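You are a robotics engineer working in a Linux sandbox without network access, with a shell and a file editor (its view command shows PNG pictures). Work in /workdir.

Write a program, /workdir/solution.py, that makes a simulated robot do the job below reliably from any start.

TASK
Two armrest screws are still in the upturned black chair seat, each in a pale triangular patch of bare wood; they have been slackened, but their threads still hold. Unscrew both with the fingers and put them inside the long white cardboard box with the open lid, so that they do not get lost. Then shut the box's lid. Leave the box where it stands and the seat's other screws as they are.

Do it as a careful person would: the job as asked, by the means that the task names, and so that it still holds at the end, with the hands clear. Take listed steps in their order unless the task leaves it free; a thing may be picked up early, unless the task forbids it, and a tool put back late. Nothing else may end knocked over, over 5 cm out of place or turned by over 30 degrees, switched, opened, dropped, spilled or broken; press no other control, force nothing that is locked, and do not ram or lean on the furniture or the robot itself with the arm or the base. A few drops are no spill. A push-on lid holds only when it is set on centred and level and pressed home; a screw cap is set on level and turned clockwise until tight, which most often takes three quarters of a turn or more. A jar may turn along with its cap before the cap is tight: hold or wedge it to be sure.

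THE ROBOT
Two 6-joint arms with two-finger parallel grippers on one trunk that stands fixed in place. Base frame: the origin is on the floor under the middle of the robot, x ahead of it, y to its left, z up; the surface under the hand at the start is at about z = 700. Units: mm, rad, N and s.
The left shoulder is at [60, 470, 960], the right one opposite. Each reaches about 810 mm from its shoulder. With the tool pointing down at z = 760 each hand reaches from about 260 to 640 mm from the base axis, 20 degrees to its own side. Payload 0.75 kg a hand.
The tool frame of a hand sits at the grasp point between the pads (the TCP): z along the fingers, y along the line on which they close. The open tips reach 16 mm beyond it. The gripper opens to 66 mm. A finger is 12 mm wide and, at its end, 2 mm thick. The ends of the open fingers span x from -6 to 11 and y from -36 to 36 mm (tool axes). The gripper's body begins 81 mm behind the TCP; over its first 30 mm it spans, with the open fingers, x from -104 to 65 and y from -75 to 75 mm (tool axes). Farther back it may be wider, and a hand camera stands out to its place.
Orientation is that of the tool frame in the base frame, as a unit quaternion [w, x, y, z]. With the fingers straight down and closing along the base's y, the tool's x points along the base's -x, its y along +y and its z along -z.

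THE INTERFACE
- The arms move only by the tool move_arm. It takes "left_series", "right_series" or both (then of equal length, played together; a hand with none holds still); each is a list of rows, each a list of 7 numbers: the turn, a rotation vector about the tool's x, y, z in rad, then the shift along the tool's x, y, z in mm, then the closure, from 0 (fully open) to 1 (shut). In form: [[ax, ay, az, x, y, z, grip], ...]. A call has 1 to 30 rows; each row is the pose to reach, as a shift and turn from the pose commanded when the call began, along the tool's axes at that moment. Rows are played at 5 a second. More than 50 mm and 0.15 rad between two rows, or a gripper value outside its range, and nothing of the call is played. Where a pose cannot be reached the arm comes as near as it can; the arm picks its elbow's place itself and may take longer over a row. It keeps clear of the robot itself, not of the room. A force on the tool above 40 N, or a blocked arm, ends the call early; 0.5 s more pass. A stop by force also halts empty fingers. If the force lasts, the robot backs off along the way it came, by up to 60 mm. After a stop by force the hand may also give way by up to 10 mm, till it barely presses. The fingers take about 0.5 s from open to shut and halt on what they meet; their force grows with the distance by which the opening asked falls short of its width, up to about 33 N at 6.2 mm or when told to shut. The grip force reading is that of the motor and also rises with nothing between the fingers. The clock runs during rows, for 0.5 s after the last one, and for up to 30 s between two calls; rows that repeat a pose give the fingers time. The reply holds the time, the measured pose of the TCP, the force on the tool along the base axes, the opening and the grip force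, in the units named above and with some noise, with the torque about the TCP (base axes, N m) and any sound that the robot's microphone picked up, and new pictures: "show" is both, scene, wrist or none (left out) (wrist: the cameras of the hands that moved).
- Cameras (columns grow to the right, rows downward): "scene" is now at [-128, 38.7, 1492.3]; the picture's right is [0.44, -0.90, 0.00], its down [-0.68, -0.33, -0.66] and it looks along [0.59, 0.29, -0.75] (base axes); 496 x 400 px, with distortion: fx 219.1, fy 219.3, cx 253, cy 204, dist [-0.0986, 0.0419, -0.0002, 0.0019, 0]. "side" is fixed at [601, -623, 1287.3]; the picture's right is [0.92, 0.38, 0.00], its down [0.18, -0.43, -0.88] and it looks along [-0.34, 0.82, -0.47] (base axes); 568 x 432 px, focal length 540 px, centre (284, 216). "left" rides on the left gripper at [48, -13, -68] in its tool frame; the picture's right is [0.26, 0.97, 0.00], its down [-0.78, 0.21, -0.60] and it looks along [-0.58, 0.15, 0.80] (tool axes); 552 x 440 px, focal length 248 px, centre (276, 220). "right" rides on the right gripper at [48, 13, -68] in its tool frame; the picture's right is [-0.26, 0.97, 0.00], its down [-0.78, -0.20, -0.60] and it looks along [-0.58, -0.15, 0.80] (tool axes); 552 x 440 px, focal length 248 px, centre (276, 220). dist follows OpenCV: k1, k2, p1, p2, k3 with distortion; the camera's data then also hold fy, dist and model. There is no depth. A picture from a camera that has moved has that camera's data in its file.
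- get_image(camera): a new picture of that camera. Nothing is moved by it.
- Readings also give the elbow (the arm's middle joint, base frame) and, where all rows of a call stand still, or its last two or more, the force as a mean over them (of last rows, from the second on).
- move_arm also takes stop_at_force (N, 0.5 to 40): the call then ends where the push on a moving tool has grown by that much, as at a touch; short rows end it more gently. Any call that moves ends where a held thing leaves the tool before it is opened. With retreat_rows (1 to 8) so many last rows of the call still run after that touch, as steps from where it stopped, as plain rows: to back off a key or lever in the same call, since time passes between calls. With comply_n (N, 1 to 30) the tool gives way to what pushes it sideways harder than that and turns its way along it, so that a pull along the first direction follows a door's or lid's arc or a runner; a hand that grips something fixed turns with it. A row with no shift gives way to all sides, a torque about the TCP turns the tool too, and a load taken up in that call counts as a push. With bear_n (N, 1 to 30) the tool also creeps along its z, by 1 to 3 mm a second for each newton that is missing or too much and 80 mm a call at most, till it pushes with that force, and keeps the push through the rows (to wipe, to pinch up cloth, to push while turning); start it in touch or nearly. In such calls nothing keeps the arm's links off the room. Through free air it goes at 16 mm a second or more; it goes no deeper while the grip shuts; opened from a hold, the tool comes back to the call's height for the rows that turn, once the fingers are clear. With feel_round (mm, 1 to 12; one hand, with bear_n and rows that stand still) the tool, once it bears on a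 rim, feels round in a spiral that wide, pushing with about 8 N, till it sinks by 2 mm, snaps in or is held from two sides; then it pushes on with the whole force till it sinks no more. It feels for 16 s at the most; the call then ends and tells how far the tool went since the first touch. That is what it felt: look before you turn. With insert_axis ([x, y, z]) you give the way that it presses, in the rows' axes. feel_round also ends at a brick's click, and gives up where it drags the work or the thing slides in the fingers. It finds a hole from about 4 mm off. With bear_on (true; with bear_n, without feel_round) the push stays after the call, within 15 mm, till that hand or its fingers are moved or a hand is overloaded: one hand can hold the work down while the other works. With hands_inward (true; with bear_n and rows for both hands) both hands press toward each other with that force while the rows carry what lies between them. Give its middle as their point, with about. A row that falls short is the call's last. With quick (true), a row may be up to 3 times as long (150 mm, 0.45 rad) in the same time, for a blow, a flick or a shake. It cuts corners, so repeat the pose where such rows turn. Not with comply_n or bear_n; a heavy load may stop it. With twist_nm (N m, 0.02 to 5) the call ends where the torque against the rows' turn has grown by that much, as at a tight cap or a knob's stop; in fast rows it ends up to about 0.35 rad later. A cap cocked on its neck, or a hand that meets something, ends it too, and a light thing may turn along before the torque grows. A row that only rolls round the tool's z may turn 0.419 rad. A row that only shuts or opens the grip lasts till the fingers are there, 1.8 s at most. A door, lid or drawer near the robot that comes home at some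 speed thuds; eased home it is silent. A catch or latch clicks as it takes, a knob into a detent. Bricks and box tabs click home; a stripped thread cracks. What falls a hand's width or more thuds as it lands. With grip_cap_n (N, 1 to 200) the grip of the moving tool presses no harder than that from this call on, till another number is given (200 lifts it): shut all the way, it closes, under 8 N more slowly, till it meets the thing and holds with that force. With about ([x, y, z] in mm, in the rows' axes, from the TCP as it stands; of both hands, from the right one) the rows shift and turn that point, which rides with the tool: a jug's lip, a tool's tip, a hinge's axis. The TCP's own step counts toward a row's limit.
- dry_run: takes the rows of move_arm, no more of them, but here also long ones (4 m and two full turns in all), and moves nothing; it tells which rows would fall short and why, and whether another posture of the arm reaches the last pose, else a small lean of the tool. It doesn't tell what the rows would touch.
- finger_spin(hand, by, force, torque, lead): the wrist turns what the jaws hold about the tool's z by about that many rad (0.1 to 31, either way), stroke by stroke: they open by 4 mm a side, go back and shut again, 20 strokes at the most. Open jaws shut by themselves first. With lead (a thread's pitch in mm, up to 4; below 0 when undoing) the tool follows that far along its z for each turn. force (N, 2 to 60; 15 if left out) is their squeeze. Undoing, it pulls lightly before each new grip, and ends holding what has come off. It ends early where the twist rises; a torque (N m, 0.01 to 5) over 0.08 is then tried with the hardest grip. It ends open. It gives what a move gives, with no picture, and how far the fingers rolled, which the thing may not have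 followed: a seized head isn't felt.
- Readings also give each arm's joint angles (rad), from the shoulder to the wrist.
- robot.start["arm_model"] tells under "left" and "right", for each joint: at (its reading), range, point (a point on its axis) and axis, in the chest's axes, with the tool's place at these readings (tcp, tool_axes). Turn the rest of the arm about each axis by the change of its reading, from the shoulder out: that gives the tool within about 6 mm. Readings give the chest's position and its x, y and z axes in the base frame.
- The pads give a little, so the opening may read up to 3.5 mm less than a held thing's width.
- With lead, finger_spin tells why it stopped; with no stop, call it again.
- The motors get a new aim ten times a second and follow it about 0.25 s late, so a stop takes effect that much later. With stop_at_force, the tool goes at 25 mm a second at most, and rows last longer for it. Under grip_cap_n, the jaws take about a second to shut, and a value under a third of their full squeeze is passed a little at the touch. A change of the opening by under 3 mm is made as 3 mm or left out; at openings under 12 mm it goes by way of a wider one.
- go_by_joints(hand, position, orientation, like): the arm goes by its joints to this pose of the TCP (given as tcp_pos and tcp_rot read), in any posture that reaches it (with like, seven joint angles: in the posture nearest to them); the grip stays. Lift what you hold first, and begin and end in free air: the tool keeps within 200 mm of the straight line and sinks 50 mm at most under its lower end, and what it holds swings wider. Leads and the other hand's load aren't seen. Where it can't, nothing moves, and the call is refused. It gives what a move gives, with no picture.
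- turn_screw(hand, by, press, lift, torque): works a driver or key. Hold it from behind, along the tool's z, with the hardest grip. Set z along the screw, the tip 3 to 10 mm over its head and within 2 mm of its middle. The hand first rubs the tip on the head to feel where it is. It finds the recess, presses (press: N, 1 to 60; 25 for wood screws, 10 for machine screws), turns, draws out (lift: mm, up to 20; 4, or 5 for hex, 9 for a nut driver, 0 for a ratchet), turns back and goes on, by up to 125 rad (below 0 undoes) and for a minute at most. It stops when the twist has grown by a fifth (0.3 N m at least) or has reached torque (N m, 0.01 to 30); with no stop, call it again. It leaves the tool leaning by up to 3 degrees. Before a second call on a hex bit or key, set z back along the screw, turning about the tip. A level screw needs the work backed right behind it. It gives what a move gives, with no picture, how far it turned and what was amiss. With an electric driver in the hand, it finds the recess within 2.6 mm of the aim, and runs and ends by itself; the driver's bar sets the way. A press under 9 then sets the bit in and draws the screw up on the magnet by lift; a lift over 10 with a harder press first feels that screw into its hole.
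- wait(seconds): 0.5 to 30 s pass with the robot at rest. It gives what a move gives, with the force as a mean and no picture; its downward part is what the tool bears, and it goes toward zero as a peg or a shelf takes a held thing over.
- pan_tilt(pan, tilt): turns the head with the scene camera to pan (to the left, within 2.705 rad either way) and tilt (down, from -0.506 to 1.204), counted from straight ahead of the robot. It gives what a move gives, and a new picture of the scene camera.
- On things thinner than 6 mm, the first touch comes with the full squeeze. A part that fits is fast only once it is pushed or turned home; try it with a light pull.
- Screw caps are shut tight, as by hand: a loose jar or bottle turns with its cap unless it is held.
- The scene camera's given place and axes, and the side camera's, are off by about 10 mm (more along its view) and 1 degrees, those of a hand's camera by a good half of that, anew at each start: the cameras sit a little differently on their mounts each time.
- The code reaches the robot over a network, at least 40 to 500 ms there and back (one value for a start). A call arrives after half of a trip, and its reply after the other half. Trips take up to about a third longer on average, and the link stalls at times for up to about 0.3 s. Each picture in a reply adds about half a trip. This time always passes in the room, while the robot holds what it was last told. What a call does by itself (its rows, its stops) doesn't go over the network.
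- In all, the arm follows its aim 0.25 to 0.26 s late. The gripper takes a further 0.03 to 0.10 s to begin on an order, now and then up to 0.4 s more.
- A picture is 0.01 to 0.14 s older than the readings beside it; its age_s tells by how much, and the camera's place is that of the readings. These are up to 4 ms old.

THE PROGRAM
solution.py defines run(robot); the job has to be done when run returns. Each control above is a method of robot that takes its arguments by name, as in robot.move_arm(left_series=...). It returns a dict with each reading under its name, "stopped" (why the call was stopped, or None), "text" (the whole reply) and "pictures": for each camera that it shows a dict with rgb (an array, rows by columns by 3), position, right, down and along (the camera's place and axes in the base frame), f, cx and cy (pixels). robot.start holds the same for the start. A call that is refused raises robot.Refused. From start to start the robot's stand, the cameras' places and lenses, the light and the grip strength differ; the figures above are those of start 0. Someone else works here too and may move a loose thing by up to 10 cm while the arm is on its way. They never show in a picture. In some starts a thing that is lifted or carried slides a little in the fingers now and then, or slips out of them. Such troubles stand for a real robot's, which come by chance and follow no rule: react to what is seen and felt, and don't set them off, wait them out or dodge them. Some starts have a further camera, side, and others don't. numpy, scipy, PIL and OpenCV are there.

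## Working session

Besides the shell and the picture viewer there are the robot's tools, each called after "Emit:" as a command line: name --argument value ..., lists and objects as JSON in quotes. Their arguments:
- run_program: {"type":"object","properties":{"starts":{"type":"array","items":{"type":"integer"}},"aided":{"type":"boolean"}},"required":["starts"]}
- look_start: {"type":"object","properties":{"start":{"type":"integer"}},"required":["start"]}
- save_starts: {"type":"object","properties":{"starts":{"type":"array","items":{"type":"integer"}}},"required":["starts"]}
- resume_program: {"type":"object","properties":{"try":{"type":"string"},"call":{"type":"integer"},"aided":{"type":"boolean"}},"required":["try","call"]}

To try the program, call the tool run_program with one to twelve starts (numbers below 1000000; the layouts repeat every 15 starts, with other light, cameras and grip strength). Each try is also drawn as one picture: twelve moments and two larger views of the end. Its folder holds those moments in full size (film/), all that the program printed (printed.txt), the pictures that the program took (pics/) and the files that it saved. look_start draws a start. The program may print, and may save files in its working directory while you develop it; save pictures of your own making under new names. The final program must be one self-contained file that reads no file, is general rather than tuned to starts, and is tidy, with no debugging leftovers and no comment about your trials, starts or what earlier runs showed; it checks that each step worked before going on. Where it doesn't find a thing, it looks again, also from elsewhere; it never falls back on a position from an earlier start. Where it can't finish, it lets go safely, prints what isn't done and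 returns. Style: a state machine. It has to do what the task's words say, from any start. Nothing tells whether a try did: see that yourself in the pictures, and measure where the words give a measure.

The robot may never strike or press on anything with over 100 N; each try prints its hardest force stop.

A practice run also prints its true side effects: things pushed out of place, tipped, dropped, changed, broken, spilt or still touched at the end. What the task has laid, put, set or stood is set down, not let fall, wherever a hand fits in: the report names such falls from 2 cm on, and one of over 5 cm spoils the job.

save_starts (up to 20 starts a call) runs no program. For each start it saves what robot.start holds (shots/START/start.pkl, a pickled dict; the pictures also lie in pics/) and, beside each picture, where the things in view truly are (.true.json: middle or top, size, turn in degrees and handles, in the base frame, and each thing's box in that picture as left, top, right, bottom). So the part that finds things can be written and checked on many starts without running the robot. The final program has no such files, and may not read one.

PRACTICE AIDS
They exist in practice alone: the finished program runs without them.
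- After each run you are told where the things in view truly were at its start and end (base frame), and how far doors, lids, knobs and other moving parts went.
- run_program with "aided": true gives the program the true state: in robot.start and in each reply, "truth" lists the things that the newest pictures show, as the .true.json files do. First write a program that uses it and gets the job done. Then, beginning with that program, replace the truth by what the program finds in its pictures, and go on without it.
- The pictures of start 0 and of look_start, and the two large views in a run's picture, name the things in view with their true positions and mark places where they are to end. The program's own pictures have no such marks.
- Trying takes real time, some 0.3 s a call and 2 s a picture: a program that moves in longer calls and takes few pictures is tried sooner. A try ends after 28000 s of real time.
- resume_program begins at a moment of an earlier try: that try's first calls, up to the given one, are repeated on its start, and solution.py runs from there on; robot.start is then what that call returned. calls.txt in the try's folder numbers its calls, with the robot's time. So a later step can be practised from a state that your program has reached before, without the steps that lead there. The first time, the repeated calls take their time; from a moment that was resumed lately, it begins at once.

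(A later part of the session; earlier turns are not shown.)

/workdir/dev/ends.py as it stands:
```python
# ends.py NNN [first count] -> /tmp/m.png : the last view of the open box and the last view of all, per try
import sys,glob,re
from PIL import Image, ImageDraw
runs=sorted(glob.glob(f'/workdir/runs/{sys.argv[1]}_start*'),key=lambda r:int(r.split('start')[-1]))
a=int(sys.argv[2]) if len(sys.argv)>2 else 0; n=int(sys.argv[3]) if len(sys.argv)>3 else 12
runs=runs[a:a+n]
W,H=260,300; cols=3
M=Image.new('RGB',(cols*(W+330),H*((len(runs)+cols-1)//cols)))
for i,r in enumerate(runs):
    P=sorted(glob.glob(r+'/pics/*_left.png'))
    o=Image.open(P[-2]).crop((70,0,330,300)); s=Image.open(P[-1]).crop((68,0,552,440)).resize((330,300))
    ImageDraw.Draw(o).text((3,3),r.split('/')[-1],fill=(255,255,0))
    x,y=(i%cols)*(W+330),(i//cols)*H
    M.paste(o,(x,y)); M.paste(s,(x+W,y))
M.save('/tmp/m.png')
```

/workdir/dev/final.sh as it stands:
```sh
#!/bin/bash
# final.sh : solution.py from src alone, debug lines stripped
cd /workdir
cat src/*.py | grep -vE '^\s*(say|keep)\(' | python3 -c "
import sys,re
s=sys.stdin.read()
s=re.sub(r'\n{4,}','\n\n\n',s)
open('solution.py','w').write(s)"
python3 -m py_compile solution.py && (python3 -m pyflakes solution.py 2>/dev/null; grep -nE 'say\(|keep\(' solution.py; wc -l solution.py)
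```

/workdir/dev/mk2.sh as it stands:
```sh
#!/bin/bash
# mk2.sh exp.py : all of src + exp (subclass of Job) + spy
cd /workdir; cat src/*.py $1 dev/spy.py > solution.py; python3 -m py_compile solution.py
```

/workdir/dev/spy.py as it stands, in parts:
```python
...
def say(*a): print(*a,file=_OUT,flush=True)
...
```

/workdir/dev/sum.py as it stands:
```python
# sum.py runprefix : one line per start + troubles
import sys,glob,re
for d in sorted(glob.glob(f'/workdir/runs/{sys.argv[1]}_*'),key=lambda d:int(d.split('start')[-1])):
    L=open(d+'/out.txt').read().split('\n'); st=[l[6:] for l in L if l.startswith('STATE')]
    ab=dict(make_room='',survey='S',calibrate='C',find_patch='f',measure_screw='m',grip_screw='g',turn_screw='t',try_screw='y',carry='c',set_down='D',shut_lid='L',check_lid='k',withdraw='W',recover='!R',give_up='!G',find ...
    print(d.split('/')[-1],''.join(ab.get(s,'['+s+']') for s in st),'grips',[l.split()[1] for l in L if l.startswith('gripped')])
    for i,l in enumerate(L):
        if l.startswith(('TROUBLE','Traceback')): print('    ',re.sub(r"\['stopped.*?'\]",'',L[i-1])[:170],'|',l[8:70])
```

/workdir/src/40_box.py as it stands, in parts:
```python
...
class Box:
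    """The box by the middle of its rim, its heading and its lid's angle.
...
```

```bash
cd /workdir && python3 dev/sum.py 041; grep -c "^mount None" runs/041_*/out.txt | tr '\n' ' '; echo; for d in runs/041_*; do echo $d; grep -E "open_to<set_down" -B1 $d/out.txt | grep -v "^--" | sed -E 's/ F\[[^]]*\]//' | cut -c1-170; done
```

```text
041_start10 SCfmgtycDbfmgtycDbLkW grips ['12.6', '11.9']
041_start39 SCfmgtycDbfmgtycDbLkW grips ['12.6', '12.2']
041_start50 SCfmgtycDbfmgtycDbLkW grips ['12.7', '11.1']
041_start53 SCfmgtycDbfmgtycDbLkW grips ['12.6', '12.1']
041_start60 SCfmgtycDbfmgtycDbLkW grips ['11.2', '11.2']
041_start61 SCfmgtycDbfmgtycDbLkW grips ['12.5', '12.5']
041_start62 SCfmgtycDbfmgtycDbLkW grips ['12.5', '12.2']
041_start63 SCfmgtycDbfmgtycDbLkW grips ['11.5', '11.2']
runs/041_start10/out.txt:1 runs/041_start39/out.txt:1 runs/041_start50/out.txt:1 runs/041_start53/out.txt:1 runs/041_start60/out.txt:1 runs/041_start61/out.txt:1 runs/041_start62/out.txt:1 runs/041_start63/out.txt:1 
runs/041_start10
  #60 101s settle<set_down l [350.2, -26.5, 732.2] w12.6 f20 q1.04  screw[(350, -27, 714, 3), (336, 245, 762, 0)]
  #61 102s move<open_to<set_down l [350.7, -26.2, 732.2] w19.7 f0 q1.04  screw[(350, -27, 714, 0), (336, 245, 762, 0)]
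  #128 209s move<set_down l [381.4, -33.8, 742.6] w11.2 f20 q1.00  screw[(381, -36, 727, 5), (350, -26, 714, 0)]
  #129 210s move<open_to<set_down l [380.9, -33.5, 740.5] w20.1 f0 q1.00  screw[(382, -37, 714, 0), (350, -26, 714, 0)]
runs/041_start39
  #59 102s settle<set_down l [353.3, 16.0, 732.1] w11.1 f22 q1.04  
  #60 103s move<open_to<set_down l [353.4, 17.4, 731.9] w20.2 f0 q1.04  screw[(354, 18, 714, 0), (337, 295, 762, 0)]
  #110 189s move<set_down l [382.3, 17.8, 733.4] w11.1 f20 q1.00  screw[(384, 19, 720, 3), (352, 29, 709, 76)]
  #111 191s move<open_to<set_down l [382.5, 17.8, 733.4] w20.2 f0 q1.00  screw[(383, 19, 714, 0), (352, 29, 709, 76)]
runs/041_start50
  #61 115s settle<set_down l [346.3, -46.6, 729.8] w11.1 f23 q1.06  screw[(350, -39, 714, 9), (337, 245, 762, 0)] box[(400, -29, 742, 0)] lid[(400, 80, 814, 150.0)]
  #62 117s move<open_to<set_down l [346.1, -46.4, 730.8] w20.0 f0 q1.06  screw[(349, -40, 714, 0), (337, 245, 762, 0)]
  #113 213s move<set_down l [366.6, -34.7, 736.6] w11.1 f23 q1.02  screw[(369, -27, 722, 4), (349, -39, 714, 0)]
  #114 215s move<open_to<set_down l [367.3, -36.1, 736.8] w20.0 f0 q1.02  screw[(369, -28, 714, 0), (349, -39, 714, 0)]
runs/041_start53
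  #62 129s settle<set_down l [351.0, -28.0, 736.0] w11.0 f20 q1.02  screw[(350, -29, 719, 2), (337, 245, 762, 0)]
  #63 131s move<open_to<set_down l [351.1, -27.1, 735.7] w20.2 f0 q1.02  screw[(349, -29, 714, 0), (337, 245, 762, 0)]
  #117 242s settle<set_down l [372.5, -44.6, 736.6] w11.0 f20 q1.00  screw[(372, -48, 719, 7), (349, -29, 714, 0)]
  #118 244s move<open_to<set_down l [372.5, -43.7, 736.3] w20.2 f0 q1.00  screw[(372, -49, 714, 0), (349, -29, 714, 0)]
runs/041_start60
  #60 101s settle<set_down l [265.9, -64.1, 733.1] w11.2 f19 q1.24  screw[(263, -67, 721, 1), (287, 195, 762, 0)]
  #61 102s move<open_to<set_down l [265.6, -64.3, 733.2] w20.0 f0 q1.24  screw[(263, -67, 714, 0), (287, 195, 762, 0)]
  #116 195s settle<set_down l [295.5, -73.0, 740.0] w11.2 f21 q1.20  screw[(294, -78, 727, 6), (263, -67, 714, 0)]
  #117 196s move<open_to<set_down l [295.9, -71.8, 741.3] w20.0 f0 q1.20  screw[(295, -78, 714, 0), (263, -67, 714, 0)]
runs/041_start61
  #63 111s settle<set_down l [350.5, 26.0, 732.9] w11.0 f25 q0.90  screw[(347, 15, 717, 4), (337, 295, 762, 0)]
  #64 113s move<open_to<set_down l [351.1, 26.8, 732.5] w20.0 f0 q0.90  screw[(347, 16, 714, 0), (337, 295, 762, 0)]
  #120 211s settle<set_down l [379.2, 24.8, 733.2] w11.0 f25 q0.87  screw[(374, 15, 714, 14), (347, 17, 714, 0)]
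  #121 213s move<open_to<set_down l [379.3, 24.8, 733.1] w20.0 f0 q0.87  screw[(382, 15, 709, 76), (347, 17, 714, 0)]
runs/041_start62
  #61 96s settle<set_down l [346.9, -34.2, 734.8] w12.5 f24 q1.01  screw[(349, -31, 716, 2), (336, 245, 762, 0)]
  #62 98s move<open_to<set_down l [347.0, -34.4, 735.0] w19.6 f0 q1.01  screw[(349, -31, 714, 0), (336, 245, 762, 0)]
  #114 179s settle<set_down l [376.1, -34.3, 737.2] w11.0 f28 q0.97  screw[(378, -32, 719, 4), (348, -29, 714, 0)]
  #115 180s move<open_to<set_down l [376.2, -34.6, 737.5] w19.9 f0 q0.96  screw[(378, -33, 714, 0), (348, -29, 714, 0)]
runs/041_start63
  #57 90s settle<set_down l [275.4, -69.2, 743.7] w11.2 f20 q1.20  screw[(273, -74, 729, 3), (287, 195, 762, 0)]
  #58 91s move<open_to<set_down l [275.2, -68.8, 743.8] w20.2 f0 q1.20  screw[(272, -74, 714, 0), (287, 195, 762, 0)]
  #115 178s settle<set_down l [295.1, -90.6, 744.2] w11.2 f21 q1.19  screw[(294, -98, 729, 11), (272, -74, 714, 0)]
  #116 180s move<open_to<set_down l [295.1, -90.8, 744.0] w20.2 f0 q1.19  screw[(295, -99, 714, 0), (272, -74, 714, 0)]
```

```bash
cd /workdir && head -20 dev/e15.py dev/e17.py; cat > dev/e20.py <<'EOF'

class Moved(Job):
    """the believed places are 10 cm off, as if the things had been moved since they were seen"""
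    def off(self):
        if not hasattr(self,'rng'): self.rng=np.random.default_rng(int(self.robot.start['pictures']['left']['rgb'][::50,::50].sum()))
        a=self.rng.uniform(0,2*np.pi); d=100*np.array([np.cos(a),np.sin(a),0]); say('OFFSET',d); return d
    def calibrate(self):
        if self.visits[self.calibrate]==1:
            self.box=Box(self.box.values+np.r_[self.off(),0,0])
            d=self.off(); self.patches=[p+d for p in self.patches]
        return super().calibrate()
    def carry(self):
        if self.visits[self.carry]==2: self.box=Box(self.box.values+np.r_[self.off(),0.2,0])
        return super().carry()
def run(robot): Moved(robot).run()
EOF
dev/mk2.sh dev/e20.py
```

```text
==> dev/e15.py <==

class FF(Job):
    def pull(self, rise):
        hand = self.hand
        start, first = hand.position[2], hand.aim[2]
        out = unit((hand.position-hand.shoulder)*[1,1,0])
        while hand.aim[2] - first < 22:
            inward = np.clip(self.gripped_at - hand.position, -1.5, 1.5) * [1, 1, 0]
            if hand.aim[2]-self.gripped_at[2] < 6: inward = inward + 2.0*out
            hand.move(hand.aim + inward + UP * (2 if hand.aim[2] - hand.position[2] > 4 else 4), step=2.5, rest=3)
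            say('pull', hand.aim[2] - first, hand.position[2] - start, hand.reading('force'))
            if hand.position[2] - start > rise:
                return True
            if -hand.reading("force")[2] > self.free_pull + 6:
                break
        return False
    def shut_lid(self): return None
def run(robot): FF(robot).run()

==> dev/e17.py <==

def run(robot):
    import re
    hand=Hand(robot,'left'); say(hand.position,hand.axes[:,2],hand.reading('joint angles'))
    hand.closure=1.0
    def test(p,axes):
        rows=[[*turn_of(hand.aim_axes.T@axes),*(hand.aim_axes.T@(q-hand.aim)),1.0] for q in (np.r_[p[:2],830],p)]
        r=robot._r.dry_run(left_series=[[float(v) for v in s] for s in rows]); return r
    say({k:v for k,v in test(np.r_[hand.position[:2],720],hand.axes).items() if k!='truth'})
    box=Box([350,-80,784,0,Box.OPEN]); over=np.stack([[-1.,0,0],np.cross(-UP,[-1,0,0]),-UP],-1)
    for across in (-16,-4,8):
      for flip in (np.pi,):
        row=[]
        for along in (100,85,70,55,40,25):
            lowest=None
            for z in (-80,-72,-64,-56,-48,-40,-32):
                p=box.place([-along,across,z]); axes=hand.axes_for(p,turn(UP*flip)@over)
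                if 'every row' in test(p,axes)['text']: lowest=z; break
            row.append(f"{along}:{np.degrees(np.arccos(-axes[2,2])):.0f}d,{lowest},c{clearance(box,box.place([-along,across,-51]),axes,20):.0f}")
        say(across,flip,' '.join(row))
```

Emit:
run_program --starts '[0,1,2,3,4,5]' --aided true

```text
start 0: the program ran to its end; ended at 274 s after 159 calls; force stops 0; side effects: none; picture: runs/042_start0/film.png
truly, at the start (base frame, mm): chair seat middle [463.0, 246.0, 728.0], turned -90.0 degrees; long white box lid middle [350.0, 29.0, 814.0], turned to 150.0 degrees (shut 0.0, open 150.0); armrest screw middle [287.0, 195.0, 762.0], turned -90.0 degrees; armrest screw middle [287.0, 310.0, 762.0], turned -90.0 degrees; plate screw middle [393.0, 160.0, 750.0], turned -90.0 degrees; plate screw middle [393.0, 365.0, 750.0], turned -90.0 degrees; long white box middle [350.0, -80.0, 742.0], turned 0.0 degrees; plate screw middle [535.0, 160.0, 750.0], turned -90.0 degrees; plate screw middle [535.0, 365.0, 750.0], turned -90.0 degrees
truly, at the end (base frame, mm): chair seat middle [462.0, 246.0, 728.0], turned -90.0 degrees; long white box lid middle [350.0, -82.0, 785.0], turned to -0.0 degrees (shut 0.0, open 150.0); corner screw middle [299.0, 76.0, 750.0], turned -90.0 degrees; plate screw middle [534.0, 160.0, 750.0], turned -90.0 degrees; plate screw middle [535.0, 365.0, 750.0], turned -90.0 degrees; armrest screw middle [271.0, -89.0, 709.0], turned 146.0 degrees
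truly, parts that move: long white box lid turns from 0 (shut) to 150 (open) degrees: 150 at the start, -0 to 150 on the way, -0 at the end; tilt lock lever slides from 0 (shut) to 20 (open) mm: 0 at the start, 0 to 0 on the way, 0 at the end

start 1: the program ran to its end; ended at 255 s after 151 calls; force stops 0; side effects: none; picture: runs/042_start1/film.png
truly, at the start (base frame, mm): chair seat middle [513.0, 346.0, 728.0], turned -90.0 degrees; long white box lid middle [400.0, 129.0, 814.0], turned to 150.0 degrees (shut 0.0, open 150.0); long white box middle [400.0, 20.0, 742.0], turned 0.0 degrees; armrest screw middle [337.0, 295.0, 762.0], turned -90.0 degrees; plate screw middle [443.0, 260.0, 750.0], turned -90.0 degrees; armrest screw middle [337.0, 410.0, 762.0], turned -90.0 degrees
truly, at the end (base frame, mm): chair seat middle [513.0, 346.0, 728.0], turned -90.0 degrees; long white box lid middle [400.0, 18.0, 785.0], turned to -0.0 degrees (shut 0.0, open 150.0); corner screw middle [350.0, 176.0, 750.0], turned -90.0 degrees; long white box middle [400.0, 20.0, 742.0], turned 0.0 degrees
truly, parts that move: long white box lid turns from 0 (shut) to 150 (open) degrees: 150 at the start, -0 to 150 on the way, -0 at the end; tilt lock lever slides from 0 (shut) to 20 (open) mm: 0 at the start, 0 to 0 on the way, 0 at the end

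start 2: the program ran to its end; ended at 257 s after 149 calls; force stops 0; side effects: none; picture: runs/042_start2/film.png
truly, at the start (base frame, mm): chair seat middle [513.0, 296.0, 728.0], turned -90.0 degrees; long white box lid middle [400.0, 79.0, 814.0], turned to 150.0 degrees (shut 0.0, open 150.0); long white box middle [400.0, -30.0, 742.0], turned 0.0 degrees; corner screw middle [350.0, 126.0, 750.0], turned -90.0 degrees; armrest screw middle [337.0, 245.0, 762.0], turned -90.0 degrees; armrest screw middle [337.0, 360.0, 762.0], turned -90.0 degrees; plate screw middle [443.0, 210.0, 750.0], turned -90.0 degrees; plate screw middle [443.0, 415.0, 750.0], turned -90.0 degrees; plate screw middle [585.0, 210.0, 750.0], turned -90.0 degrees; plate screw middle [585.0, 415.0, 750.0], turned -90.0 degrees
truly, at the end (base frame, mm): chair seat middle [513.0, 295.0, 728.0], turned -90.0 degrees; long white box lid middle [400.0, -32.0, 785.0], turned to -0.0 degrees (shut 0.0, open 150.0); plate screw middle [442.0, 415.0, 750.0], turned -90.0 degrees; corner screw middle [350.0, 125.0, 750.0], turned -90.0 degrees; plate screw middle [585.0, 210.0, 750.0], turned -90.0 degrees; plate screw middle [584.0, 415.0, 750.0], turned -90.0 degrees
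truly, parts that move: long white box lid turns from 0 (shut) to 150 (open) degrees: 150 at the start, -0 to 150 on the way, -0 at the end; tilt lock lever slides from 0 (shut) to 20 (open) mm: 0 at the start, 0 to 0 on the way, 0 at the end

start 3: the program ran to its end; ended at 247 s after 150 calls; force stops 0; side effects: none; picture: runs/042_start3/film.png
truly, at the start (base frame, mm): chair seat middle [462.0, 246.0, 728.0], turned -90.0 degrees; long white box lid middle [350.0, 29.0, 814.0], turned to 150.0 degrees (shut 0.0, open 150.0); long white box middle [350.0, -80.0, 742.0], turned 0.0 degrees; corner screw middle [300.0, 76.0, 750.0], turned -90.0 degrees; armrest screw middle [287.0, 195.0, 762.0], turned -90.0 degrees; armrest screw middle [287.0, 310.0, 762.0], turned -90.0 degrees; plate screw middle [393.0, 160.0, 750.0], turned -90.0 degrees; plate screw middle [393.0, 365.0, 750.0], turned -90.0 degrees; plate screw middle [535.0, 160.0, 750.0], turned -90.0 degrees; plate screw middle [535.0, 365.0, 750.0], turned -90.0 degrees
truly, at the end (base frame, mm): chair seat middle [462.0, 246.0, 728.0], turned -90.0 degrees; long white box lid middle [350.0, -85.0, 785.0], turned to -0.0 degrees (shut 0.0, open 150.0); plate screw middle [392.0, 161.0, 750.0], turned -90.0 degrees; plate screw middle [393.0, 366.0, 750.0], turned -90.0 degrees; corner screw middle [299.0, 77.0, 750.0], turned -90.0 degrees; plate screw middle [534.0, 160.0, 750.0], turned -90.0 degrees; plate screw middle [535.0, 365.0, 750.0], turned -90.0 degrees
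truly, parts that move: long white box lid turns from 0 (shut) to 150 (open) degrees: 150 at the start, -0 to 150 on the way, -0 at the end; tilt lock lever slides from 0 (shut) to 20 (open) mm: 0 at the start, 0 to 0 on the way, 0 at the end

start 4: the program ran to its end; ended at 294 s after 152 calls; force stops 0; side effects: none; picture: runs/042_start4/film.png
truly, at the start (base frame, mm): chair seat middle [512.0, 346.0, 728.0], turned -90.0 degrees; long white box lid middle [400.0, 129.0, 814.0], turned to 150.0 degrees (shut 0.0, open 150.0); long white box middle [400.0, 20.0, 742.0], turned 0.0 degrees; armrest screw middle [337.0, 410.0, 762.0], turned -90.0 degrees; armrest screw middle [337.0, 295.0, 762.0], turned -90.0 degrees; plate screw middle [443.0, 465.0, 750.0], turned -90.0 degrees; plate screw middle [443.0, 260.0, 750.0], turned -90.0 degrees; plate screw middle [585.0, 465.0, 750.0], turned -90.0 degrees; plate screw middle [585.0, 260.0, 750.0], turned -90.0 degrees
truly, at the end (base frame, mm): chair seat middle [512.0, 346.0, 728.0], turned -90.0 degrees; long white box lid middle [400.0, 18.0, 785.0], turned to -0.0 degrees (shut 0.0, open 150.0); plate screw middle [442.0, 465.0, 750.0], turned -90.0 degrees; plate screw middle [442.0, 260.0, 750.0], turned -90.0 degrees; corner screw middle [349.0, 176.0, 750.0], turned -90.0 degrees; plate screw middle [584.0, 260.0, 750.0], turned -90.0 degrees
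truly, parts that move: long white box lid turns from 0 (shut) to 150 (open) degrees: 150 at the start, -0 to 150 on the way, -0 at the end; tilt lock lever slides from 0 (shut) to 20 (open) mm: 0 at the start, 0 to 0 on the way, 0 at the end

start 5: the program ran to its end; ended at 267 s after 156 calls; force stops 0; side effects: none; picture: runs/042_start5/film.png
truly, at the start (base frame, mm): chair seat middle [512.0, 296.0, 728.0], turned -90.0 degrees; long white box lid middle [400.0, 79.0, 814.0], turned to 150.0 degrees (shut 0.0, open 150.0); long white box middle [400.0, -30.0, 742.0], turned 0.0 degrees; armrest screw middle [337.0, 245.0, 762.0], turned -90.0 degrees; corner screw middle [350.0, 126.0, 750.0], turned -90.0 degrees; plate screw middle [443.0, 210.0, 750.0], turned -90.0 degrees; armrest screw middle [337.0, 360.0, 762.0], turned -90.0 degrees; plate screw middle [443.0, 415.0, 750.0], turned -90.0 degrees; plate screw middle [585.0, 210.0, 750.0], turned -90.0 degrees; plate screw middle [585.0, 415.0, 750.0], turned -90.0 degrees
truly, at the end (base frame, mm): chair seat middle [512.0, 296.0, 728.0], turned -90.0 degrees; long white box lid middle [400.0, -32.0, 785.0], turned to -0.0 degrees (shut 0.0, open 150.0); corner screw middle [349.0, 126.0, 750.0], turned -90.0 degrees; plate screw middle [443.0, 415.0, 750.0], turned -90.0 degrees; plate screw middle [584.0, 210.0, 750.0], turned -90.0 degrees; long white box middle [400.0, -30.0, 742.0], turned 0.0 degrees; plate screw middle [585.0, 415.0, 750.0], turned -90.0 degrees; armrest screw middle [349.0, -32.0, 714.0], turned 107.0 degrees; armrest screw middle [320.0, -44.0, 714.0], turned 112.0 degrees
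truly, parts that move: long white box lid turns from 0 (shut) to 150 (open) degrees: 150 at the start, -0 to 150 on the way, -0 at the end; tilt lock lever slides from 0 (shut) to 20 (open) mm: 0 at the start, 0 to 0 on the way, 0 at the end
```

```bash
cd /workdir && python3 dev/sum.py 042; for d in runs/042_*; do echo $d; grep -E "^OFFSET|^mount|^box None|TROUBLE" $d/out.txt | cut -c1-60 | tr '\n' ';'; echo; done
```

```text
042_start0 SCSCfmgtycDbfmgtycDbLkW grips ['10.9', '11.1']
042_start1 SCSCfmgtycDbfmgtycDbLkW grips ['12.5', '12.5']
042_start2 SCfmgtycDbfmpfmgtycDbLkW grips ['12.5', '12.2']
042_start3 SCfmgtycDbfmgtycDbLkW grips ['11.2', '11.2']
042_start4 SCSCfmgtycDbfmgtycDbLkW grips ['12.8', '12.4']
042_start5 SCSCfmgtycDbfmgtycDbLkW grips ['12.6', '11.1']
runs/042_start0
OFFSET [59.2 80.6  0. ];OFFSET [ 18.3 -98.3   0. ];mount None;mount None;mount None;mount None;mount None;mount [ 33.3 -15.1 -58.3];OFFSET [-62.  -78.4   0. ];box None;box None;
runs/042_start1
OFFSET [-89.3  44.9   0. ];OFFSET [-47.2  88.2   0. ];mount None;mount None;mount None;mount None;mount None;mount [ 46.7  -8.6 -61.5];OFFSET [76.1 64.9  0. ];
runs/042_start2
OFFSET [-31.9 -94.8   0. ];OFFSET [-58.8  80.9   0. ];mount None;mount [ 50.4 -15.2 -72.7];OFFSET [-22.  -97.5   0. ];
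runs/042_start3
OFFSET [ 21.3 -97.7   0. ];OFFSET [ 60.5 -79.6   0. ];mount None;mount [ 56.3 -16.1 -76.8];OFFSET [-18.1 -98.4   0. ];
runs/042_start4
OFFSET [-99.7   7.3   0. ];OFFSET [89.  45.6  0. ];mount None;mount None;mount None;mount None;mount None;mount [ 43.4 -16.1 -65.7];OFFSET [-97.3  23.1   0. ];
runs/042_start5
OFFSET [-100.     0.3    0. ];OFFSET [95.9 28.3  0. ];mount None;mount None;mount None;mount None;mount None;mount [ 40.6  -6.4 -62.9];OFFSET [-82.  -57.3   0. ];
```

```bash
cd /workdir && grep -ohE "\['[^]]*'\]" runs/04[12]_*/out.txt runs/037_*/out.txt | sed -E 's/[0-9.]+/N/g' | sort | uniq -c | sort -rn | head; grep -E "thud" runs/041_*/out.txt | cut -c1-150 | head -12; sed -n '/STATE turn_screw/,/STATE carry/p' runs/041_start62/out.txt | head -24 | cut -c1-150
```

```text
     20 ['heard: thud']
runs/041_start10/out.txt:  #140 235s shut_lid l [384.8, -35.0, 851.2] F[-11  14   4] w39.8 f0 q2.10 ['heard: thud'] screw[(350, -27, 714, 0), (380, -2
runs/041_start39/out.txt:  #122 217s shut_lid l [386.5, 9.9, 846.5] F[-10  12   4] w38.9 f0 q1.97 ['heard: thud'] lid[(400, 18, 785, -0.0)]
runs/041_start50/out.txt:  #125 242s shut_lid l [379.0, -51.0, 848.1] F[-9 15  4] w40.2 f0 q2.08 ['heard: thud'] screw[(369, -28, 714, 0), (349, -40, 
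runs/041_start53/out.txt:  #129 274s shut_lid l [386.5, -39.5, 853.1] F[-11  14   2] w40.0 f0 q2.10 ['heard: thud'] lid[(400, -32, 785, -0.0)]
runs/041_start60/out.txt:  #128 222s shut_lid l [339.3, -88.5, 848.9] F[-11  20   1] w40.4 f0 q2.35 ['heard: thud'] screw[(295, -79, 714, 0), (263, -6
runs/041_start61/out.txt:  #132 239s shut_lid l [382.7, 15.9, 851.1] F[-10  11   4] w39.8 f0 q1.90 ['heard: thud'] screw[(347, 16, 714, 0), (382, 14, 
runs/041_start62/out.txt:  #127 206s shut_lid l [381.2, -44.9, 855.6] F[-11  16   3] w39.7 f0 q2.05 ['heard: thud'] screw[(378, -33, 714, 0), (348, -2
runs/041_start63/out.txt:  #127 204s shut_lid l [338.4, -84.3, 849.1] F[-10  16   3] w39.6 f0 q2.35 ['heard: thud'] screw[(295, -103, 714, 0), (272, -
STATE turn_screw
  #40 60s roll<turn_screw l [336.8, 359.5, 779.1] F[-4  2  0] w12.5 f24 q-2.56  
  #41 61s move<pull<turn_screw l [336.8, 359.4, 779.6] F[-4  2 -3] w12.5 f24 q-2.55  screw[(336, 360, 763, 0), (337, 245, 762, 0)]
pull -0.11634134114444805 0.5 [-3.6, 1.7, -2.8]
  #42 63s move<pull<turn_screw l [336.2, 359.6, 781.5] F[ -2   1 -11] w12.5 f24 q-2.54  screw[(336, 361, 765, 1), (336, 245, 762, 0)]
pull 3.883658658855552 2.3999999999999773 [-1.9, 0.6, -11.1]
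  #43 64s move<pull<turn_screw l [336.4, 359.6, 782.8] F[ -2   1 -10] w12.5 f24 q-2.54  screw[(336, 361, 766, 1), (336, 245, 762, 0)]
pull 7.883658658855552 3.699999999999932 [-2.1, 1.3, -10.3]
  #44 66s roll<turn_screw l [336.3, 359.5, 783.9] F[ 4 -2 -8] w12.5 f24 q-2.15  screw[(336, 360, 767, 2), (336, 245, 762, 0)]
  #45 67s move<pull<turn_screw l [336.6, 359.5, 785.5] F[ -1  -1 -11] w12.5 f24 q-2.15  screw[(336, 360, 769, 2), (336, 245, 762, 0)]
pull 9.883658658855552 6.399999999999977 [-0.6, -1.4, -10.8]
  #46 68s move<pull<turn_screw l [336.8, 359.4, 788.2] F[  1  -1 -11] w12.5 f24 q-2.15  screw[(336, 360, 771, 1), (336, 245, 762, 0)]
pull 11.883658658855552 9.100000000000023 [1.4, -0.9, -10.9]
  #47 72s roll<turn_screw l [338.0, 359.4, 789.0] F[-1  0 -7] w12.5 f24 q2.65  screw[(338, 360, 772, 1), (336, 245, 762, 0)]
STATE try_screw
  #48 74s move<try_screw l [336.6, 359.5, 814.8] F[ -2   1 -11] w12.5 f24 q2.66  screw[(336, 361, 798, 1), (336, 245, 762, 0)]
  #49 76s roll<wind_for<try_screw l [337.9, 360.3, 816.3] F[ 1  0 -8] w12.5 f24 q0.97  screw[(338, 362, 799, 3), (336, 245, 762, 0)]
STATE carry
STATE turn_screw
  #93 143s roll<turn_screw l [336.1, 243.3, 779.8] F[ 3 -2  0] w11.0 f28 q-2.54  screw[(337, 246, 763, 1), (348, -29, 714, 0)]
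  #94 144s move<pull<turn_screw l [335.9, 243.5, 780.6] F[-2  2 -4] w11.0 f28 q-2.54  screw[(336, 246, 764, 1), (348, -29, 714, 0)]
pull -0.7088395275050061 0.8000000000000682 [-2.4, 2.3, -4.3]
  #95 146s move<pull<turn_screw l [335.9, 243.2, 782.1] F[-3  2 -8] w11.0 f28 q-2.53  screw[(336, 246, 765, 1), (348, -29, 714, 0)]
pull 3.291160472494994 2.300000000000068 [-3.3, 2.5, -8.0]
```

```bash
cd /workdir && dev/final.sh && awk 'length>120{print FILENAME":"FNR": "length}' solution.py; cp solution.py dev/solution_v3.py; md5sum solution.py; grep -nE "open\(|pickle|truth|import " solution.py; grep -n "#" solution.py | grep -v -- "-----" | cut -c1-170
```

```text
1237 solution.py
a16ff6abca568084a70e5ae199b7db73  solution.py
2:import copy
3:import itertools
4:from collections import Counter, namedtuple
6:import cv2
7:import numpy as np
8:from scipy.ndimage import gaussian_filter, map_coordinates
9:from scipy.optimize import least_squares
10:from scipy.spatial.transform import Rotation
13:DOWN = np.diag([-1.0, 1.0, -1.0])  # fingers down, closing along the base's y
14:TIP = 16.0                         # fingertips beyond the TCP
57:        self.clear = np.ones(self.rgb.shape[:2], np.uint8)  # 0 where the fingers hide the room
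58:        self.pivot = self.position                          # the point that errors of its axes turn about
130:# Outline of a fingertip as the hand camera sees it (tool x, distance from the pad's face, tool z).
312:    SHUT, OPEN = 0.0, np.radians(150)  # the two angles at which the lid rests
486:    backgrounds = []  # closing along lines keeps the creases of the card and fills in what is small
497:    crisp = np.clip(2.5 * cv2.morphologyEx(darker, cv2.MORPH_GRADIENT, plan.disc(4)), 0, 1)  # unlike a shadow
508:HEAD_MIDDLE = SCREW_LENGTH - 2.5  # from the foot
568:    brighter = change.max(2) * (plan.distance(hole) > 14)  # round the hole, the screw's own shadow has gone
572:    strength[plan.distance(hole) < 20] *= 1.7 * overhead   # a part of it is masked there, and slant views mislead
598:    return None if contrast > 0.55 and best < 55 else fallen  # a cross and little else is the empty hole
609:    WRIST = 200.0                          # from the TCP back to the wrist
610:    EASY_STRETCH, FULL_STRETCH = 578, 595  # from the shoulder to the wrist
617:        self.lean = np.zeros(3)  # turn from the tool's axes as read to its true ones
763:SEAT = TABLE + 55     # about where the top of a seat lies, until it is measured
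764:GRIP_ABOVE = 5.0      # the TCP over the top of a gripped head
765:PAD_ASIDE = 2.0       # the middle of a fingertip from the TCP, along the tool's x
766:CLEAR_OF_HOLE = 7.0   # a screw that has risen this far is out of its thread
769:WOUND = 2.65          # the wrist's travel to either side
786:        self.hang = None      # how far the screw in the fingers reaches beyond the TCP, if there is one
787:        self.missing = False  # a screw has left the fingers and has not been seen since
834:    # -- getting an overview
900:    # -- taking a screw out
1039:    # -- putting it into the box
1106:    # -- a screw that has slipped out of the fingers
1169:    # -- the lid
1200:    # -- the end, and when things go wrong
```

Emit:
run_program --starts '[64,65,66,67,68,69,70,71,72,73,74,75]'

```text
start 64: the program ran to its end; ended at 220 s after 136 calls; force stops 0; side effects: none; picture: runs/043_start64/film.png
truly, at the start (base frame, mm): chair seat middle [513.0, 346.0, 728.0], turned -90.0 degrees; long white box lid middle [400.0, 129.0, 814.0], turned to 150.0 degrees (shut 0.0, open 150.0); armrest screw middle [337.0, 295.0, 762.0], turned -90.0 degrees; plate screw middle [443.0, 260.0, 750.0], turned -90.0 degrees; corner screw middle [350.0, 176.0, 750.0], turned -90.0 degrees; armrest screw middle [337.0, 410.0, 762.0], turned -90.0 degrees; long white box middle [400.0, 20.0, 742.0], turned 0.0 degrees; plate screw middle [443.0, 465.0, 750.0], turned -90.0 degrees; plate screw middle [585.0, 260.0, 750.0], turned -90.0 degrees; plate screw middle [585.0, 465.0, 750.0], turned -90.0 degrees
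truly, at the end (base frame, mm): chair seat middle [512.0, 346.0, 728.0], turned -90.0 degrees; long white box lid middle [400.0, 18.0, 785.0], turned to -0.0 degrees (shut 0.0, open 150.0); corner screw middle [349.0, 176.0, 750.0], turned -90.0 degrees; plate screw middle [584.0, 260.0, 750.0], turned -90.0 degrees; plate screw middle [442.0, 465.0, 750.0], turned -90.0 degrees; long white box middle [400.0, 20.0, 742.0], turned 0.0 degrees; armrest screw middle [351.0, 18.0, 714.0], turned 66.0 degrees; armrest screw middle [380.0, 17.0, 714.0], turned 92.0 degrees; plate screw middle [584.0, 465.0, 750.0], turned -90.0 degrees
truly, parts that move: long white box lid turns from 0 (shut) to 150 (open) degrees: 150 at the start, -0 to 150 on the way, -0 at the end; tilt lock lever slides from 0 (shut) to 20 (open) mm: 0 at the start, 0 to 0 on the way, 0 at the end

start 65: the program ran to its end; ended at 216 s after 130 calls; force stops 0; side effects: none; picture: runs/043_start65/film.png
truly, at the start (base frame, mm): chair seat middle [513.0, 296.0, 728.0], turned -90.0 degrees; long white box lid middle [400.0, 79.0, 814.0], turned to 150.0 degrees (shut 0.0, open 150.0); plate screw middle [443.0, 415.0, 750.0], turned -90.0 degrees; armrest screw middle [337.0, 360.0, 762.0], turned -90.0 degrees; armrest screw middle [337.0, 245.0, 762.0], turned -90.0 degrees; plate screw middle [443.0, 210.0, 750.0], turned -90.0 degrees; plate screw middle [585.0, 415.0, 750.0], turned -90.0 degrees; plate screw middle [585.0, 210.0, 750.0], turned -90.0 degrees; long white box middle [400.0, -30.0, 742.0], turned 0.0 degrees; tilt lock lever middle [616.0, 594.0, 721.0], slid to 0.0 (shut 0.0, open 20.0)
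truly, at the end (base frame, mm): chair seat middle [512.0, 296.0, 728.0], turned -90.0 degrees; long white box lid middle [400.0, -32.0, 785.0], turned to -0.0 degrees (shut 0.0, open 150.0); plate screw middle [443.0, 415.0, 750.0], turned -90.0 degrees; plate screw middle [442.0, 210.0, 750.0], turned -90.0 degrees; plate screw middle [585.0, 415.0, 750.0], turned -90.0 degrees; plate screw middle [584.0, 210.0, 750.0], turned -90.0 degrees; corner screw middle [349.0, 126.0, 750.0], turned -90.0 degrees; tilt lock lever middle [616.0, 594.0, 721.0], slid to 0.0 (shut 0.0, open 20.0)
truly, parts that move: long white box lid turns from 0 (shut) to 150 (open) degrees: 150 at the start, -0 to 150 on the way, -0 at the end; tilt lock lever slides from 0 (shut) to 20 (open) mm: 0 at the start, 0 to 0 on the way, 0 at the end

start 66: the program ran to its end; ended at 219 s after 131 calls; force stops 0; side effects: none; picture: runs/043_start66/film.png
truly, at the start (base frame, mm): chair seat middle [462.0, 246.0, 728.0], turned -90.0 degrees; long white box lid middle [350.0, 29.0, 814.0], turned to 150.0 degrees (shut 0.0, open 150.0); long white box middle [350.0, -80.0, 742.0], turned 0.0 degrees; plate screw middle [393.0, 160.0, 750.0], turned -90.0 degrees; armrest screw middle [287.0, 310.0, 762.0], turned -90.0 degrees; plate screw middle [393.0, 365.0, 750.0], turned -90.0 degrees; plate screw middle [535.0, 160.0, 750.0], turned -90.0 degrees; plate screw middle [535.0, 365.0, 750.0], turned -90.0 degrees
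truly, at the end (base frame, mm): chair seat middle [462.0, 246.0, 728.0], turned -90.0 degrees; long white box lid middle [350.0, -84.0, 785.0], turned to -0.0 degrees (shut 0.0, open 150.0); plate screw middle [393.0, 365.0, 750.0], turned -90.0 degrees; plate screw middle [534.0, 160.0, 750.0], turned -90.0 degrees; plate screw middle [535.0, 365.0, 750.0], turned -90.0 degrees; corner screw middle [299.0, 76.0, 750.0], turned -90.0 degrees; long white box middle [350.0, -82.0, 742.0], turned 0.0 degrees; armrest screw middle [271.0, -77.0, 714.0], turned 109.0 degrees
truly, parts that move: long white box lid turns from 0 (shut) to 150 (open) degrees: 150 at the start, -0 to 150 on the way, -0 at the end; tilt lock lever slides from 0 (shut) to 20 (open) mm: 0 at the start, 0 to 0 on the way, 0 at the end

start 67: the program ran to its end; ended at 236 s after 145 calls; force stops 0; side effects: none; picture: runs/043_start67/film.png
truly, at the start (base frame, mm): chair seat middle [512.0, 346.0, 728.0], turned -90.0 degrees; long white box lid middle [400.0, 129.0, 814.0], turned to 150.0 degrees (shut 0.0, open 150.0); long white box middle [400.0, 20.0, 742.0], turned 0.0 degrees; armrest screw middle [337.0, 295.0, 762.0], turned -90.0 degrees; corner screw middle [350.0, 176.0, 750.0], turned -90.0 degrees; armrest screw middle [337.0, 410.0, 762.0], turned -90.0 degrees; plate screw middle [443.0, 260.0, 750.0], turned -90.0 degrees; plate screw middle [443.0, 465.0, 750.0], turned -90.0 degrees; plate screw middle [585.0, 260.0, 750.0], turned -90.0 degrees
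truly, at the end (base frame, mm): chair seat middle [513.0, 346.0, 728.0], turned -90.0 degrees; long white box lid middle [400.0, 18.0, 785.0], turned to -0.0 degrees (shut 0.0, open 150.0); corner screw middle [350.0, 176.0, 750.0], turned -90.0 degrees; plate screw middle [442.0, 465.0, 750.0], turned -90.0 degrees; plate screw middle [585.0, 260.0, 750.0], turned -90.0 degrees
truly, parts that move: long white box lid turns from 0 (shut) to 150 (open) degrees: 150 at the start, -0 to 150 on the way, -0 at the end; tilt lock lever slides from 0 (shut) to 20 (open) mm: 0 at the start, 0 to 0 on the way, 0 at the end

start 68: the program ran to its end; ended at 228 s after 143 calls; force stops 0; side effects: none; picture: runs/043_start68/film.png
truly, at the start (base frame, mm): chair seat middle [512.0, 296.0, 728.0], turned -90.0 degrees; long white box lid middle [400.0, 79.0, 814.0], turned to 150.0 degrees (shut 0.0, open 150.0); armrest screw middle [337.0, 245.0, 762.0], turned -90.0 degrees; armrest screw middle [337.0, 360.0, 762.0], turned -90.0 degrees; plate screw middle [443.0, 210.0, 750.0], turned -90.0 degrees; plate screw middle [443.0, 415.0, 750.0], turned -90.0 degrees; long white box middle [400.0, -30.0, 742.0], turned 0.0 degrees; plate screw middle [585.0, 210.0, 750.0], turned -90.0 degrees; plate screw middle [585.0, 415.0, 750.0], turned -90.0 degrees
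truly, at the end (base frame, mm): chair seat middle [512.0, 296.0, 728.0], turned -90.0 degrees; long white box lid middle [400.0, -32.0, 785.0], turned to -0.0 degrees (shut 0.0, open 150.0); corner screw middle [349.0, 126.0, 750.0], turned -90.0 degrees; plate screw middle [443.0, 415.0, 750.0], turned -90.0 degrees; plate screw middle [584.0, 210.0, 750.0], turned -90.0 degrees; plate screw middle [585.0, 415.0, 750.0], turned -90.0 degrees; long white box middle [400.0, -30.0, 742.0], turned 0.0 degrees; armrest screw middle [351.0, -26.0, 714.0], turned 79.0 degrees; armrest screw middle [373.0, -47.0, 714.0], turned 109.0 degrees
truly, parts that move: long white box lid turns from 0 (shut) to 150 (open) degrees: 150 at the start, -0 to 150 on the way, -0 at the end; tilt lock lever slides from 0 (shut) to 20 (open) mm: 0 at the start, 0 to 0 on the way, 0 at the end

start 69: the program ran to its end; ended at 229 s after 134 calls; force stops 0; side effects: none; picture: runs/043_start69/film.png
truly, at the start (base frame, mm): chair seat middle [513.0, 346.0, 728.0], turned -90.0 degrees; long white box lid middle [400.0, 129.0, 814.0], turned to 150.0 degrees (shut 0.0, open 150.0); long white box middle [400.0, 20.0, 742.0], turned 0.0 degrees; corner screw middle [350.0, 176.0, 750.0], turned -90.0 degrees; armrest screw middle [337.0, 295.0, 762.0], turned -90.0 degrees; armrest screw middle [337.0, 410.0, 762.0], turned -90.0 degrees; plate screw middle [443.0, 260.0, 750.0], turned -90.0 degrees; plate screw middle [443.0, 465.0, 750.0], turned -90.0 degrees; plate screw middle [585.0, 260.0, 750.0], turned -90.0 degrees
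truly, at the end (base frame, mm): chair seat middle [513.0, 346.0, 728.0], turned -90.0 degrees; long white box lid middle [400.0, 18.0, 785.0], turned to -0.0 degrees (shut 0.0, open 150.0); plate screw middle [442.0, 260.0, 750.0], turned -90.0 degrees; corner screw middle [349.0, 176.0, 750.0], turned -90.0 degrees; plate screw middle [443.0, 465.0, 750.0], turned -90.0 degrees; plate screw middle [584.0, 260.0, 750.0], turned -90.0 degrees
truly, parts that move: long white box lid turns from 0 (shut) to 150 (open) degrees: 150 at the start, -0 to 150 on the way, -0 at the end; tilt lock lever slides from 0 (shut) to 20 (open) mm: 0 at the start, 0 to 0 on the way, 0 at the end

start 70: the program ran to its end; ended at 271 s after 135 calls; force stops 0; side effects: none; picture: runs/043_start70/film.png
truly, at the start (base frame, mm): chair seat middle [512.0, 296.0, 728.0], turned -90.0 degrees; long white box lid middle [400.0, 79.0, 814.0], turned to 150.0 degrees (shut 0.0, open 150.0); armrest screw middle [337.0, 245.0, 762.0], turned -90.0 degrees; long white box middle [400.0, -30.0, 742.0], turned 0.0 degrees; plate screw middle [443.0, 210.0, 750.0], turned -90.0 degrees; corner screw middle [350.0, 126.0, 750.0], turned -90.0 degrees; armrest screw middle [337.0, 360.0, 762.0], turned -90.0 degrees; plate screw middle [443.0, 415.0, 750.0], turned -90.0 degrees; plate screw middle [585.0, 210.0, 750.0], turned -90.0 degrees; plate screw middle [585.0, 415.0, 750.0], turned -90.0 degrees
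truly, at the end (base frame, mm): chair seat middle [512.0, 296.0, 728.0], turned -90.0 degrees; long white box lid middle [400.0, -32.0, 785.0], turned to -0.0 degrees (shut 0.0, open 150.0); plate screw middle [442.0, 210.0, 750.0], turned -90.0 degrees; corner screw middle [349.0, 126.0, 750.0], turned -90.0 degrees; plate screw middle [443.0, 415.0, 750.0], turned -90.0 degrees; plate screw middle [584.0, 210.0, 750.0], turned -90.0 degrees; long white box middle [400.0, -30.0, 742.0], turned 0.0 degrees; armrest screw middle [351.0, -19.0, 709.0], turned 142.0 degrees; armrest screw middle [372.0, -36.0, 714.0], turned 110.0 degrees; plate screw middle [585.0, 415.0, 750.0], turned -90.0 degrees
truly, parts that move: long white box lid turns from 0 (shut) to 150 (open) degrees: 150 at the start, -0 to 150 on the way, -0 at the end; tilt lock lever slides from 0 (shut) to 20 (open) mm: 0 at the start, 0 to 0 on the way, 0 at the end

start 71: the program ran to its end; ended at 241 s after 137 calls; force stops 0; side effects: none; picture: runs/043_start71/film.png
truly, at the start (base frame, mm): chair seat middle [512.0, 296.0, 728.0], turned -90.0 degrees; long white box lid middle [400.0, 79.0, 814.0], turned to 150.0 degrees (shut 0.0, open 150.0); long white box middle [400.0, -30.0, 742.0], turned 0.0 degrees; corner screw middle [350.0, 126.0, 750.0], turned -90.0 degrees; armrest screw middle [337.0, 245.0, 762.0], turned -90.0 degrees; armrest screw middle [337.0, 360.0, 762.0], turned -90.0 degrees; plate screw middle [443.0, 210.0, 750.0], turned -90.0 degrees; plate screw middle [443.0, 415.0, 750.0], turned -90.0 degrees; plate screw middle [585.0, 210.0, 750.0], turned -90.0 degrees
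truly, at the end (base frame, mm): chair seat middle [512.0, 296.0, 728.0], turned -90.0 degrees; long white box lid middle [400.0, -32.0, 785.0], turned to -0.0 degrees (shut 0.0, open 150.0); corner screw middle [349.0, 126.0, 750.0], turned -90.0 degrees; plate screw middle [442.0, 415.0, 750.0], turned -90.0 degrees; plate screw middle [584.0, 210.0, 750.0], turned -90.0 degrees; plate screw middle [584.0, 415.0, 750.0], turned -90.0 degrees
truly, parts that move: long white box lid turns from 0 (shut) to 150 (open) degrees: 150 at the start, -0 to 150 on the way, -0 at the end; tilt lock lever slides from 0 (shut) to 20 (open) mm: 0 at the start, 0 to 0 on the way, 0 at the end

start 72: the program ran to its end; ended at 214 s after 134 calls; force stops 0; side effects: none; picture: runs/043_start72/film.png
truly, at the start (base frame, mm): chair seat middle [513.0, 296.0, 728.0], turned -90.0 degrees; long white box lid middle [400.0, 79.0, 814.0], turned to 150.0 degrees (shut 0.0, open 150.0); long white box middle [400.0, -30.0, 742.0], turned 0.0 degrees; armrest screw middle [337.0, 245.0, 762.0], turned -90.0 degrees; armrest screw middle [337.0, 360.0, 762.0], turned -90.0 degrees; corner screw middle [350.0, 126.0, 750.0], turned -90.0 degrees; plate screw middle [443.0, 210.0, 750.0], turned -90.0 degrees; plate screw middle [443.0, 415.0, 750.0], turned -90.0 degrees; plate screw middle [585.0, 210.0, 750.0], turned -90.0 degrees; plate screw middle [585.0, 415.0, 750.0], turned -90.0 degrees
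truly, at the end (base frame, mm): chair seat middle [512.0, 296.0, 728.0], turned -90.0 degrees; long white box lid middle [400.0, -32.0, 785.0], turned to -0.0 degrees (shut 0.0, open 150.0); plate screw middle [443.0, 415.0, 750.0], turned -90.0 degrees; corner screw middle [349.0, 126.0, 750.0], turned -90.0 degrees
truly, parts that move: long white box lid turns from 0 (shut) to 150 (open) degrees: 150 at the start, -0 to 150 on the way, -0 at the end; tilt lock lever slides from 0 (shut) to 20 (open) mm: 0 at the start, 0 to 0 on the way, 0 at the end

start 73: the program ran to its end; ended at 236 s after 141 calls; force stops 0; side effects: none; picture: runs/043_start73/film.png
truly, at the start (base frame, mm): chair seat middle [512.0, 296.0, 728.0], turned -90.0 degrees; long white box lid middle [400.0, 79.0, 814.0], turned to 150.0 degrees (shut 0.0, open 150.0); long white box middle [400.0, -30.0, 742.0], turned 0.0 degrees; armrest screw middle [337.0, 245.0, 762.0], turned -90.0 degrees; plate screw middle [443.0, 210.0, 750.0], turned -90.0 degrees; corner screw middle [350.0, 126.0, 750.0], turned -90.0 degrees; armrest screw middle [337.0, 360.0, 762.0], turned -90.0 degrees; plate screw middle [443.0, 415.0, 750.0], turned -90.0 degrees; plate screw middle [585.0, 210.0, 750.0], turned -90.0 degrees
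truly, at the end (base frame, mm): chair seat middle [512.0, 296.0, 728.0], turned -90.0 degrees; long white box lid middle [400.0, -32.0, 785.0], turned to -0.0 degrees (shut 0.0, open 150.0); plate screw middle [442.0, 210.0, 750.0], turned -90.0 degrees; corner screw middle [349.0, 126.0, 750.0], turned -90.0 degrees; plate screw middle [443.0, 415.0, 750.0], turned -90.0 degrees; plate screw middle [584.0, 210.0, 750.0], turned -90.0 degrees; long white box middle [400.0, -30.0, 742.0], turned 0.0 degrees; armrest screw middle [354.0, -32.0, 714.0], turned 85.0 degrees
truly, parts that move: long white box lid turns from 0 (shut) to 150 (open) degrees: 150 at the start, -0 to 150 on the way, -0 at the end; tilt lock lever slides from 0 (shut) to 20 (open) mm: 0 at the start, 0 to 0 on the way, 0 at the end

start 74: the program ran to its end; ended at 241 s after 134 calls; force stops 0; side effects: none; picture: runs/043_start74/film.png
truly, at the start (base frame, mm): chair seat middle [512.0, 296.0, 728.0], turned -90.0 degrees; long white box lid middle [400.0, 79.0, 814.0], turned to 150.0 degrees (shut 0.0, open 150.0); long white box middle [400.0, -30.0, 742.0], turned 0.0 degrees; armrest screw middle [337.0, 245.0, 762.0], turned -90.0 degrees; corner screw middle [350.0, 126.0, 750.0], turned -90.0 degrees; armrest screw middle [337.0, 360.0, 762.0], turned -90.0 degrees; plate screw middle [443.0, 210.0, 750.0], turned -90.0 degrees; plate screw middle [443.0, 415.0, 750.0], turned -90.0 degrees; plate screw middle [585.0, 210.0, 750.0], turned -90.0 degrees; plate screw middle [585.0, 415.0, 750.0], turned -90.0 degrees
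truly, at the end (base frame, mm): chair seat middle [512.0, 296.0, 728.0], turned -90.0 degrees; long white box lid middle [400.0, -34.0, 785.0], turned to -0.0 degrees (shut 0.0, open 150.0); plate screw middle [443.0, 210.0, 750.0], turned -90.0 degrees; corner screw middle [350.0, 126.0, 750.0], turned -90.0 degrees; plate screw middle [443.0, 415.0, 750.0], turned -90.0 degrees; plate screw middle [585.0, 210.0, 750.0], turned -90.0 degrees; plate screw middle [585.0, 415.0, 750.0], turned -90.0 degrees
truly, parts that move: long white box lid turns from 0 (shut) to 150 (open) degrees: 150 at the start, -0 to 150 on the way, -0 at the end; tilt lock lever slides from 0 (shut) to 20 (open) mm: 0 at the start, 0 to 0 on the way, 0 at the end

start 75: the program ran to its end; ended at 235 s after 138 calls; force stops 0; side effects: none; picture: runs/043_start75/film.png
truly, at the start (base frame, mm): chair seat middle [462.0, 246.0, 728.0], turned -90.0 degrees; long white box lid middle [350.0, 29.0, 814.0], turned to 150.0 degrees (shut 0.0, open 150.0); long white box middle [350.0, -80.0, 742.0], turned 0.0 degrees; armrest screw middle [287.0, 195.0, 762.0], turned -90.0 degrees; plate screw middle [393.0, 160.0, 750.0], turned -90.0 degrees; corner screw middle [300.0, 76.0, 750.0], turned -90.0 degrees; armrest screw middle [287.0, 310.0, 762.0], turned -90.0 degrees; plate screw middle [535.0, 160.0, 750.0], turned -90.0 degrees; plate screw middle [393.0, 365.0, 750.0], turned -90.0 degrees; plate screw middle [535.0, 365.0, 750.0], turned -90.0 degrees
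truly, at the end (base frame, mm): chair seat middle [462.0, 246.0, 728.0], turned -90.0 degrees; long white box lid middle [350.0, -82.0, 785.0], turned to -0.0 degrees (shut 0.0, open 150.0); corner screw middle [299.0, 76.0, 750.0], turned -90.0 degrees; plate screw middle [534.0, 160.0, 750.0], turned -90.0 degrees; plate screw middle [393.0, 365.0, 750.0], turned -90.0 degrees; long white box middle [350.0, -80.0, 742.0], turned 0.0 degrees; armrest screw middle [273.0, -77.0, 714.0], turned 104.0 degrees; armrest screw middle [303.0, -85.0, 714.0], turned 113.0 degrees; plate screw middle [535.0, 365.0, 750.0], turned -90.0 degrees
truly, parts that move: long white box lid turns from 0 (shut) to 150 (open) degrees: 150 at the start, -0 to 150 on the way, -0 at the end; tilt lock lever slides from 0 (shut) to 20 (open) mm: 0 at the start, 0 to 0 on the way, 0 at the end
```

```bash
cd /workdir && cat runs/043_*/printed.txt; python3 dev/ends.py 043
```

```text
(no output)
```

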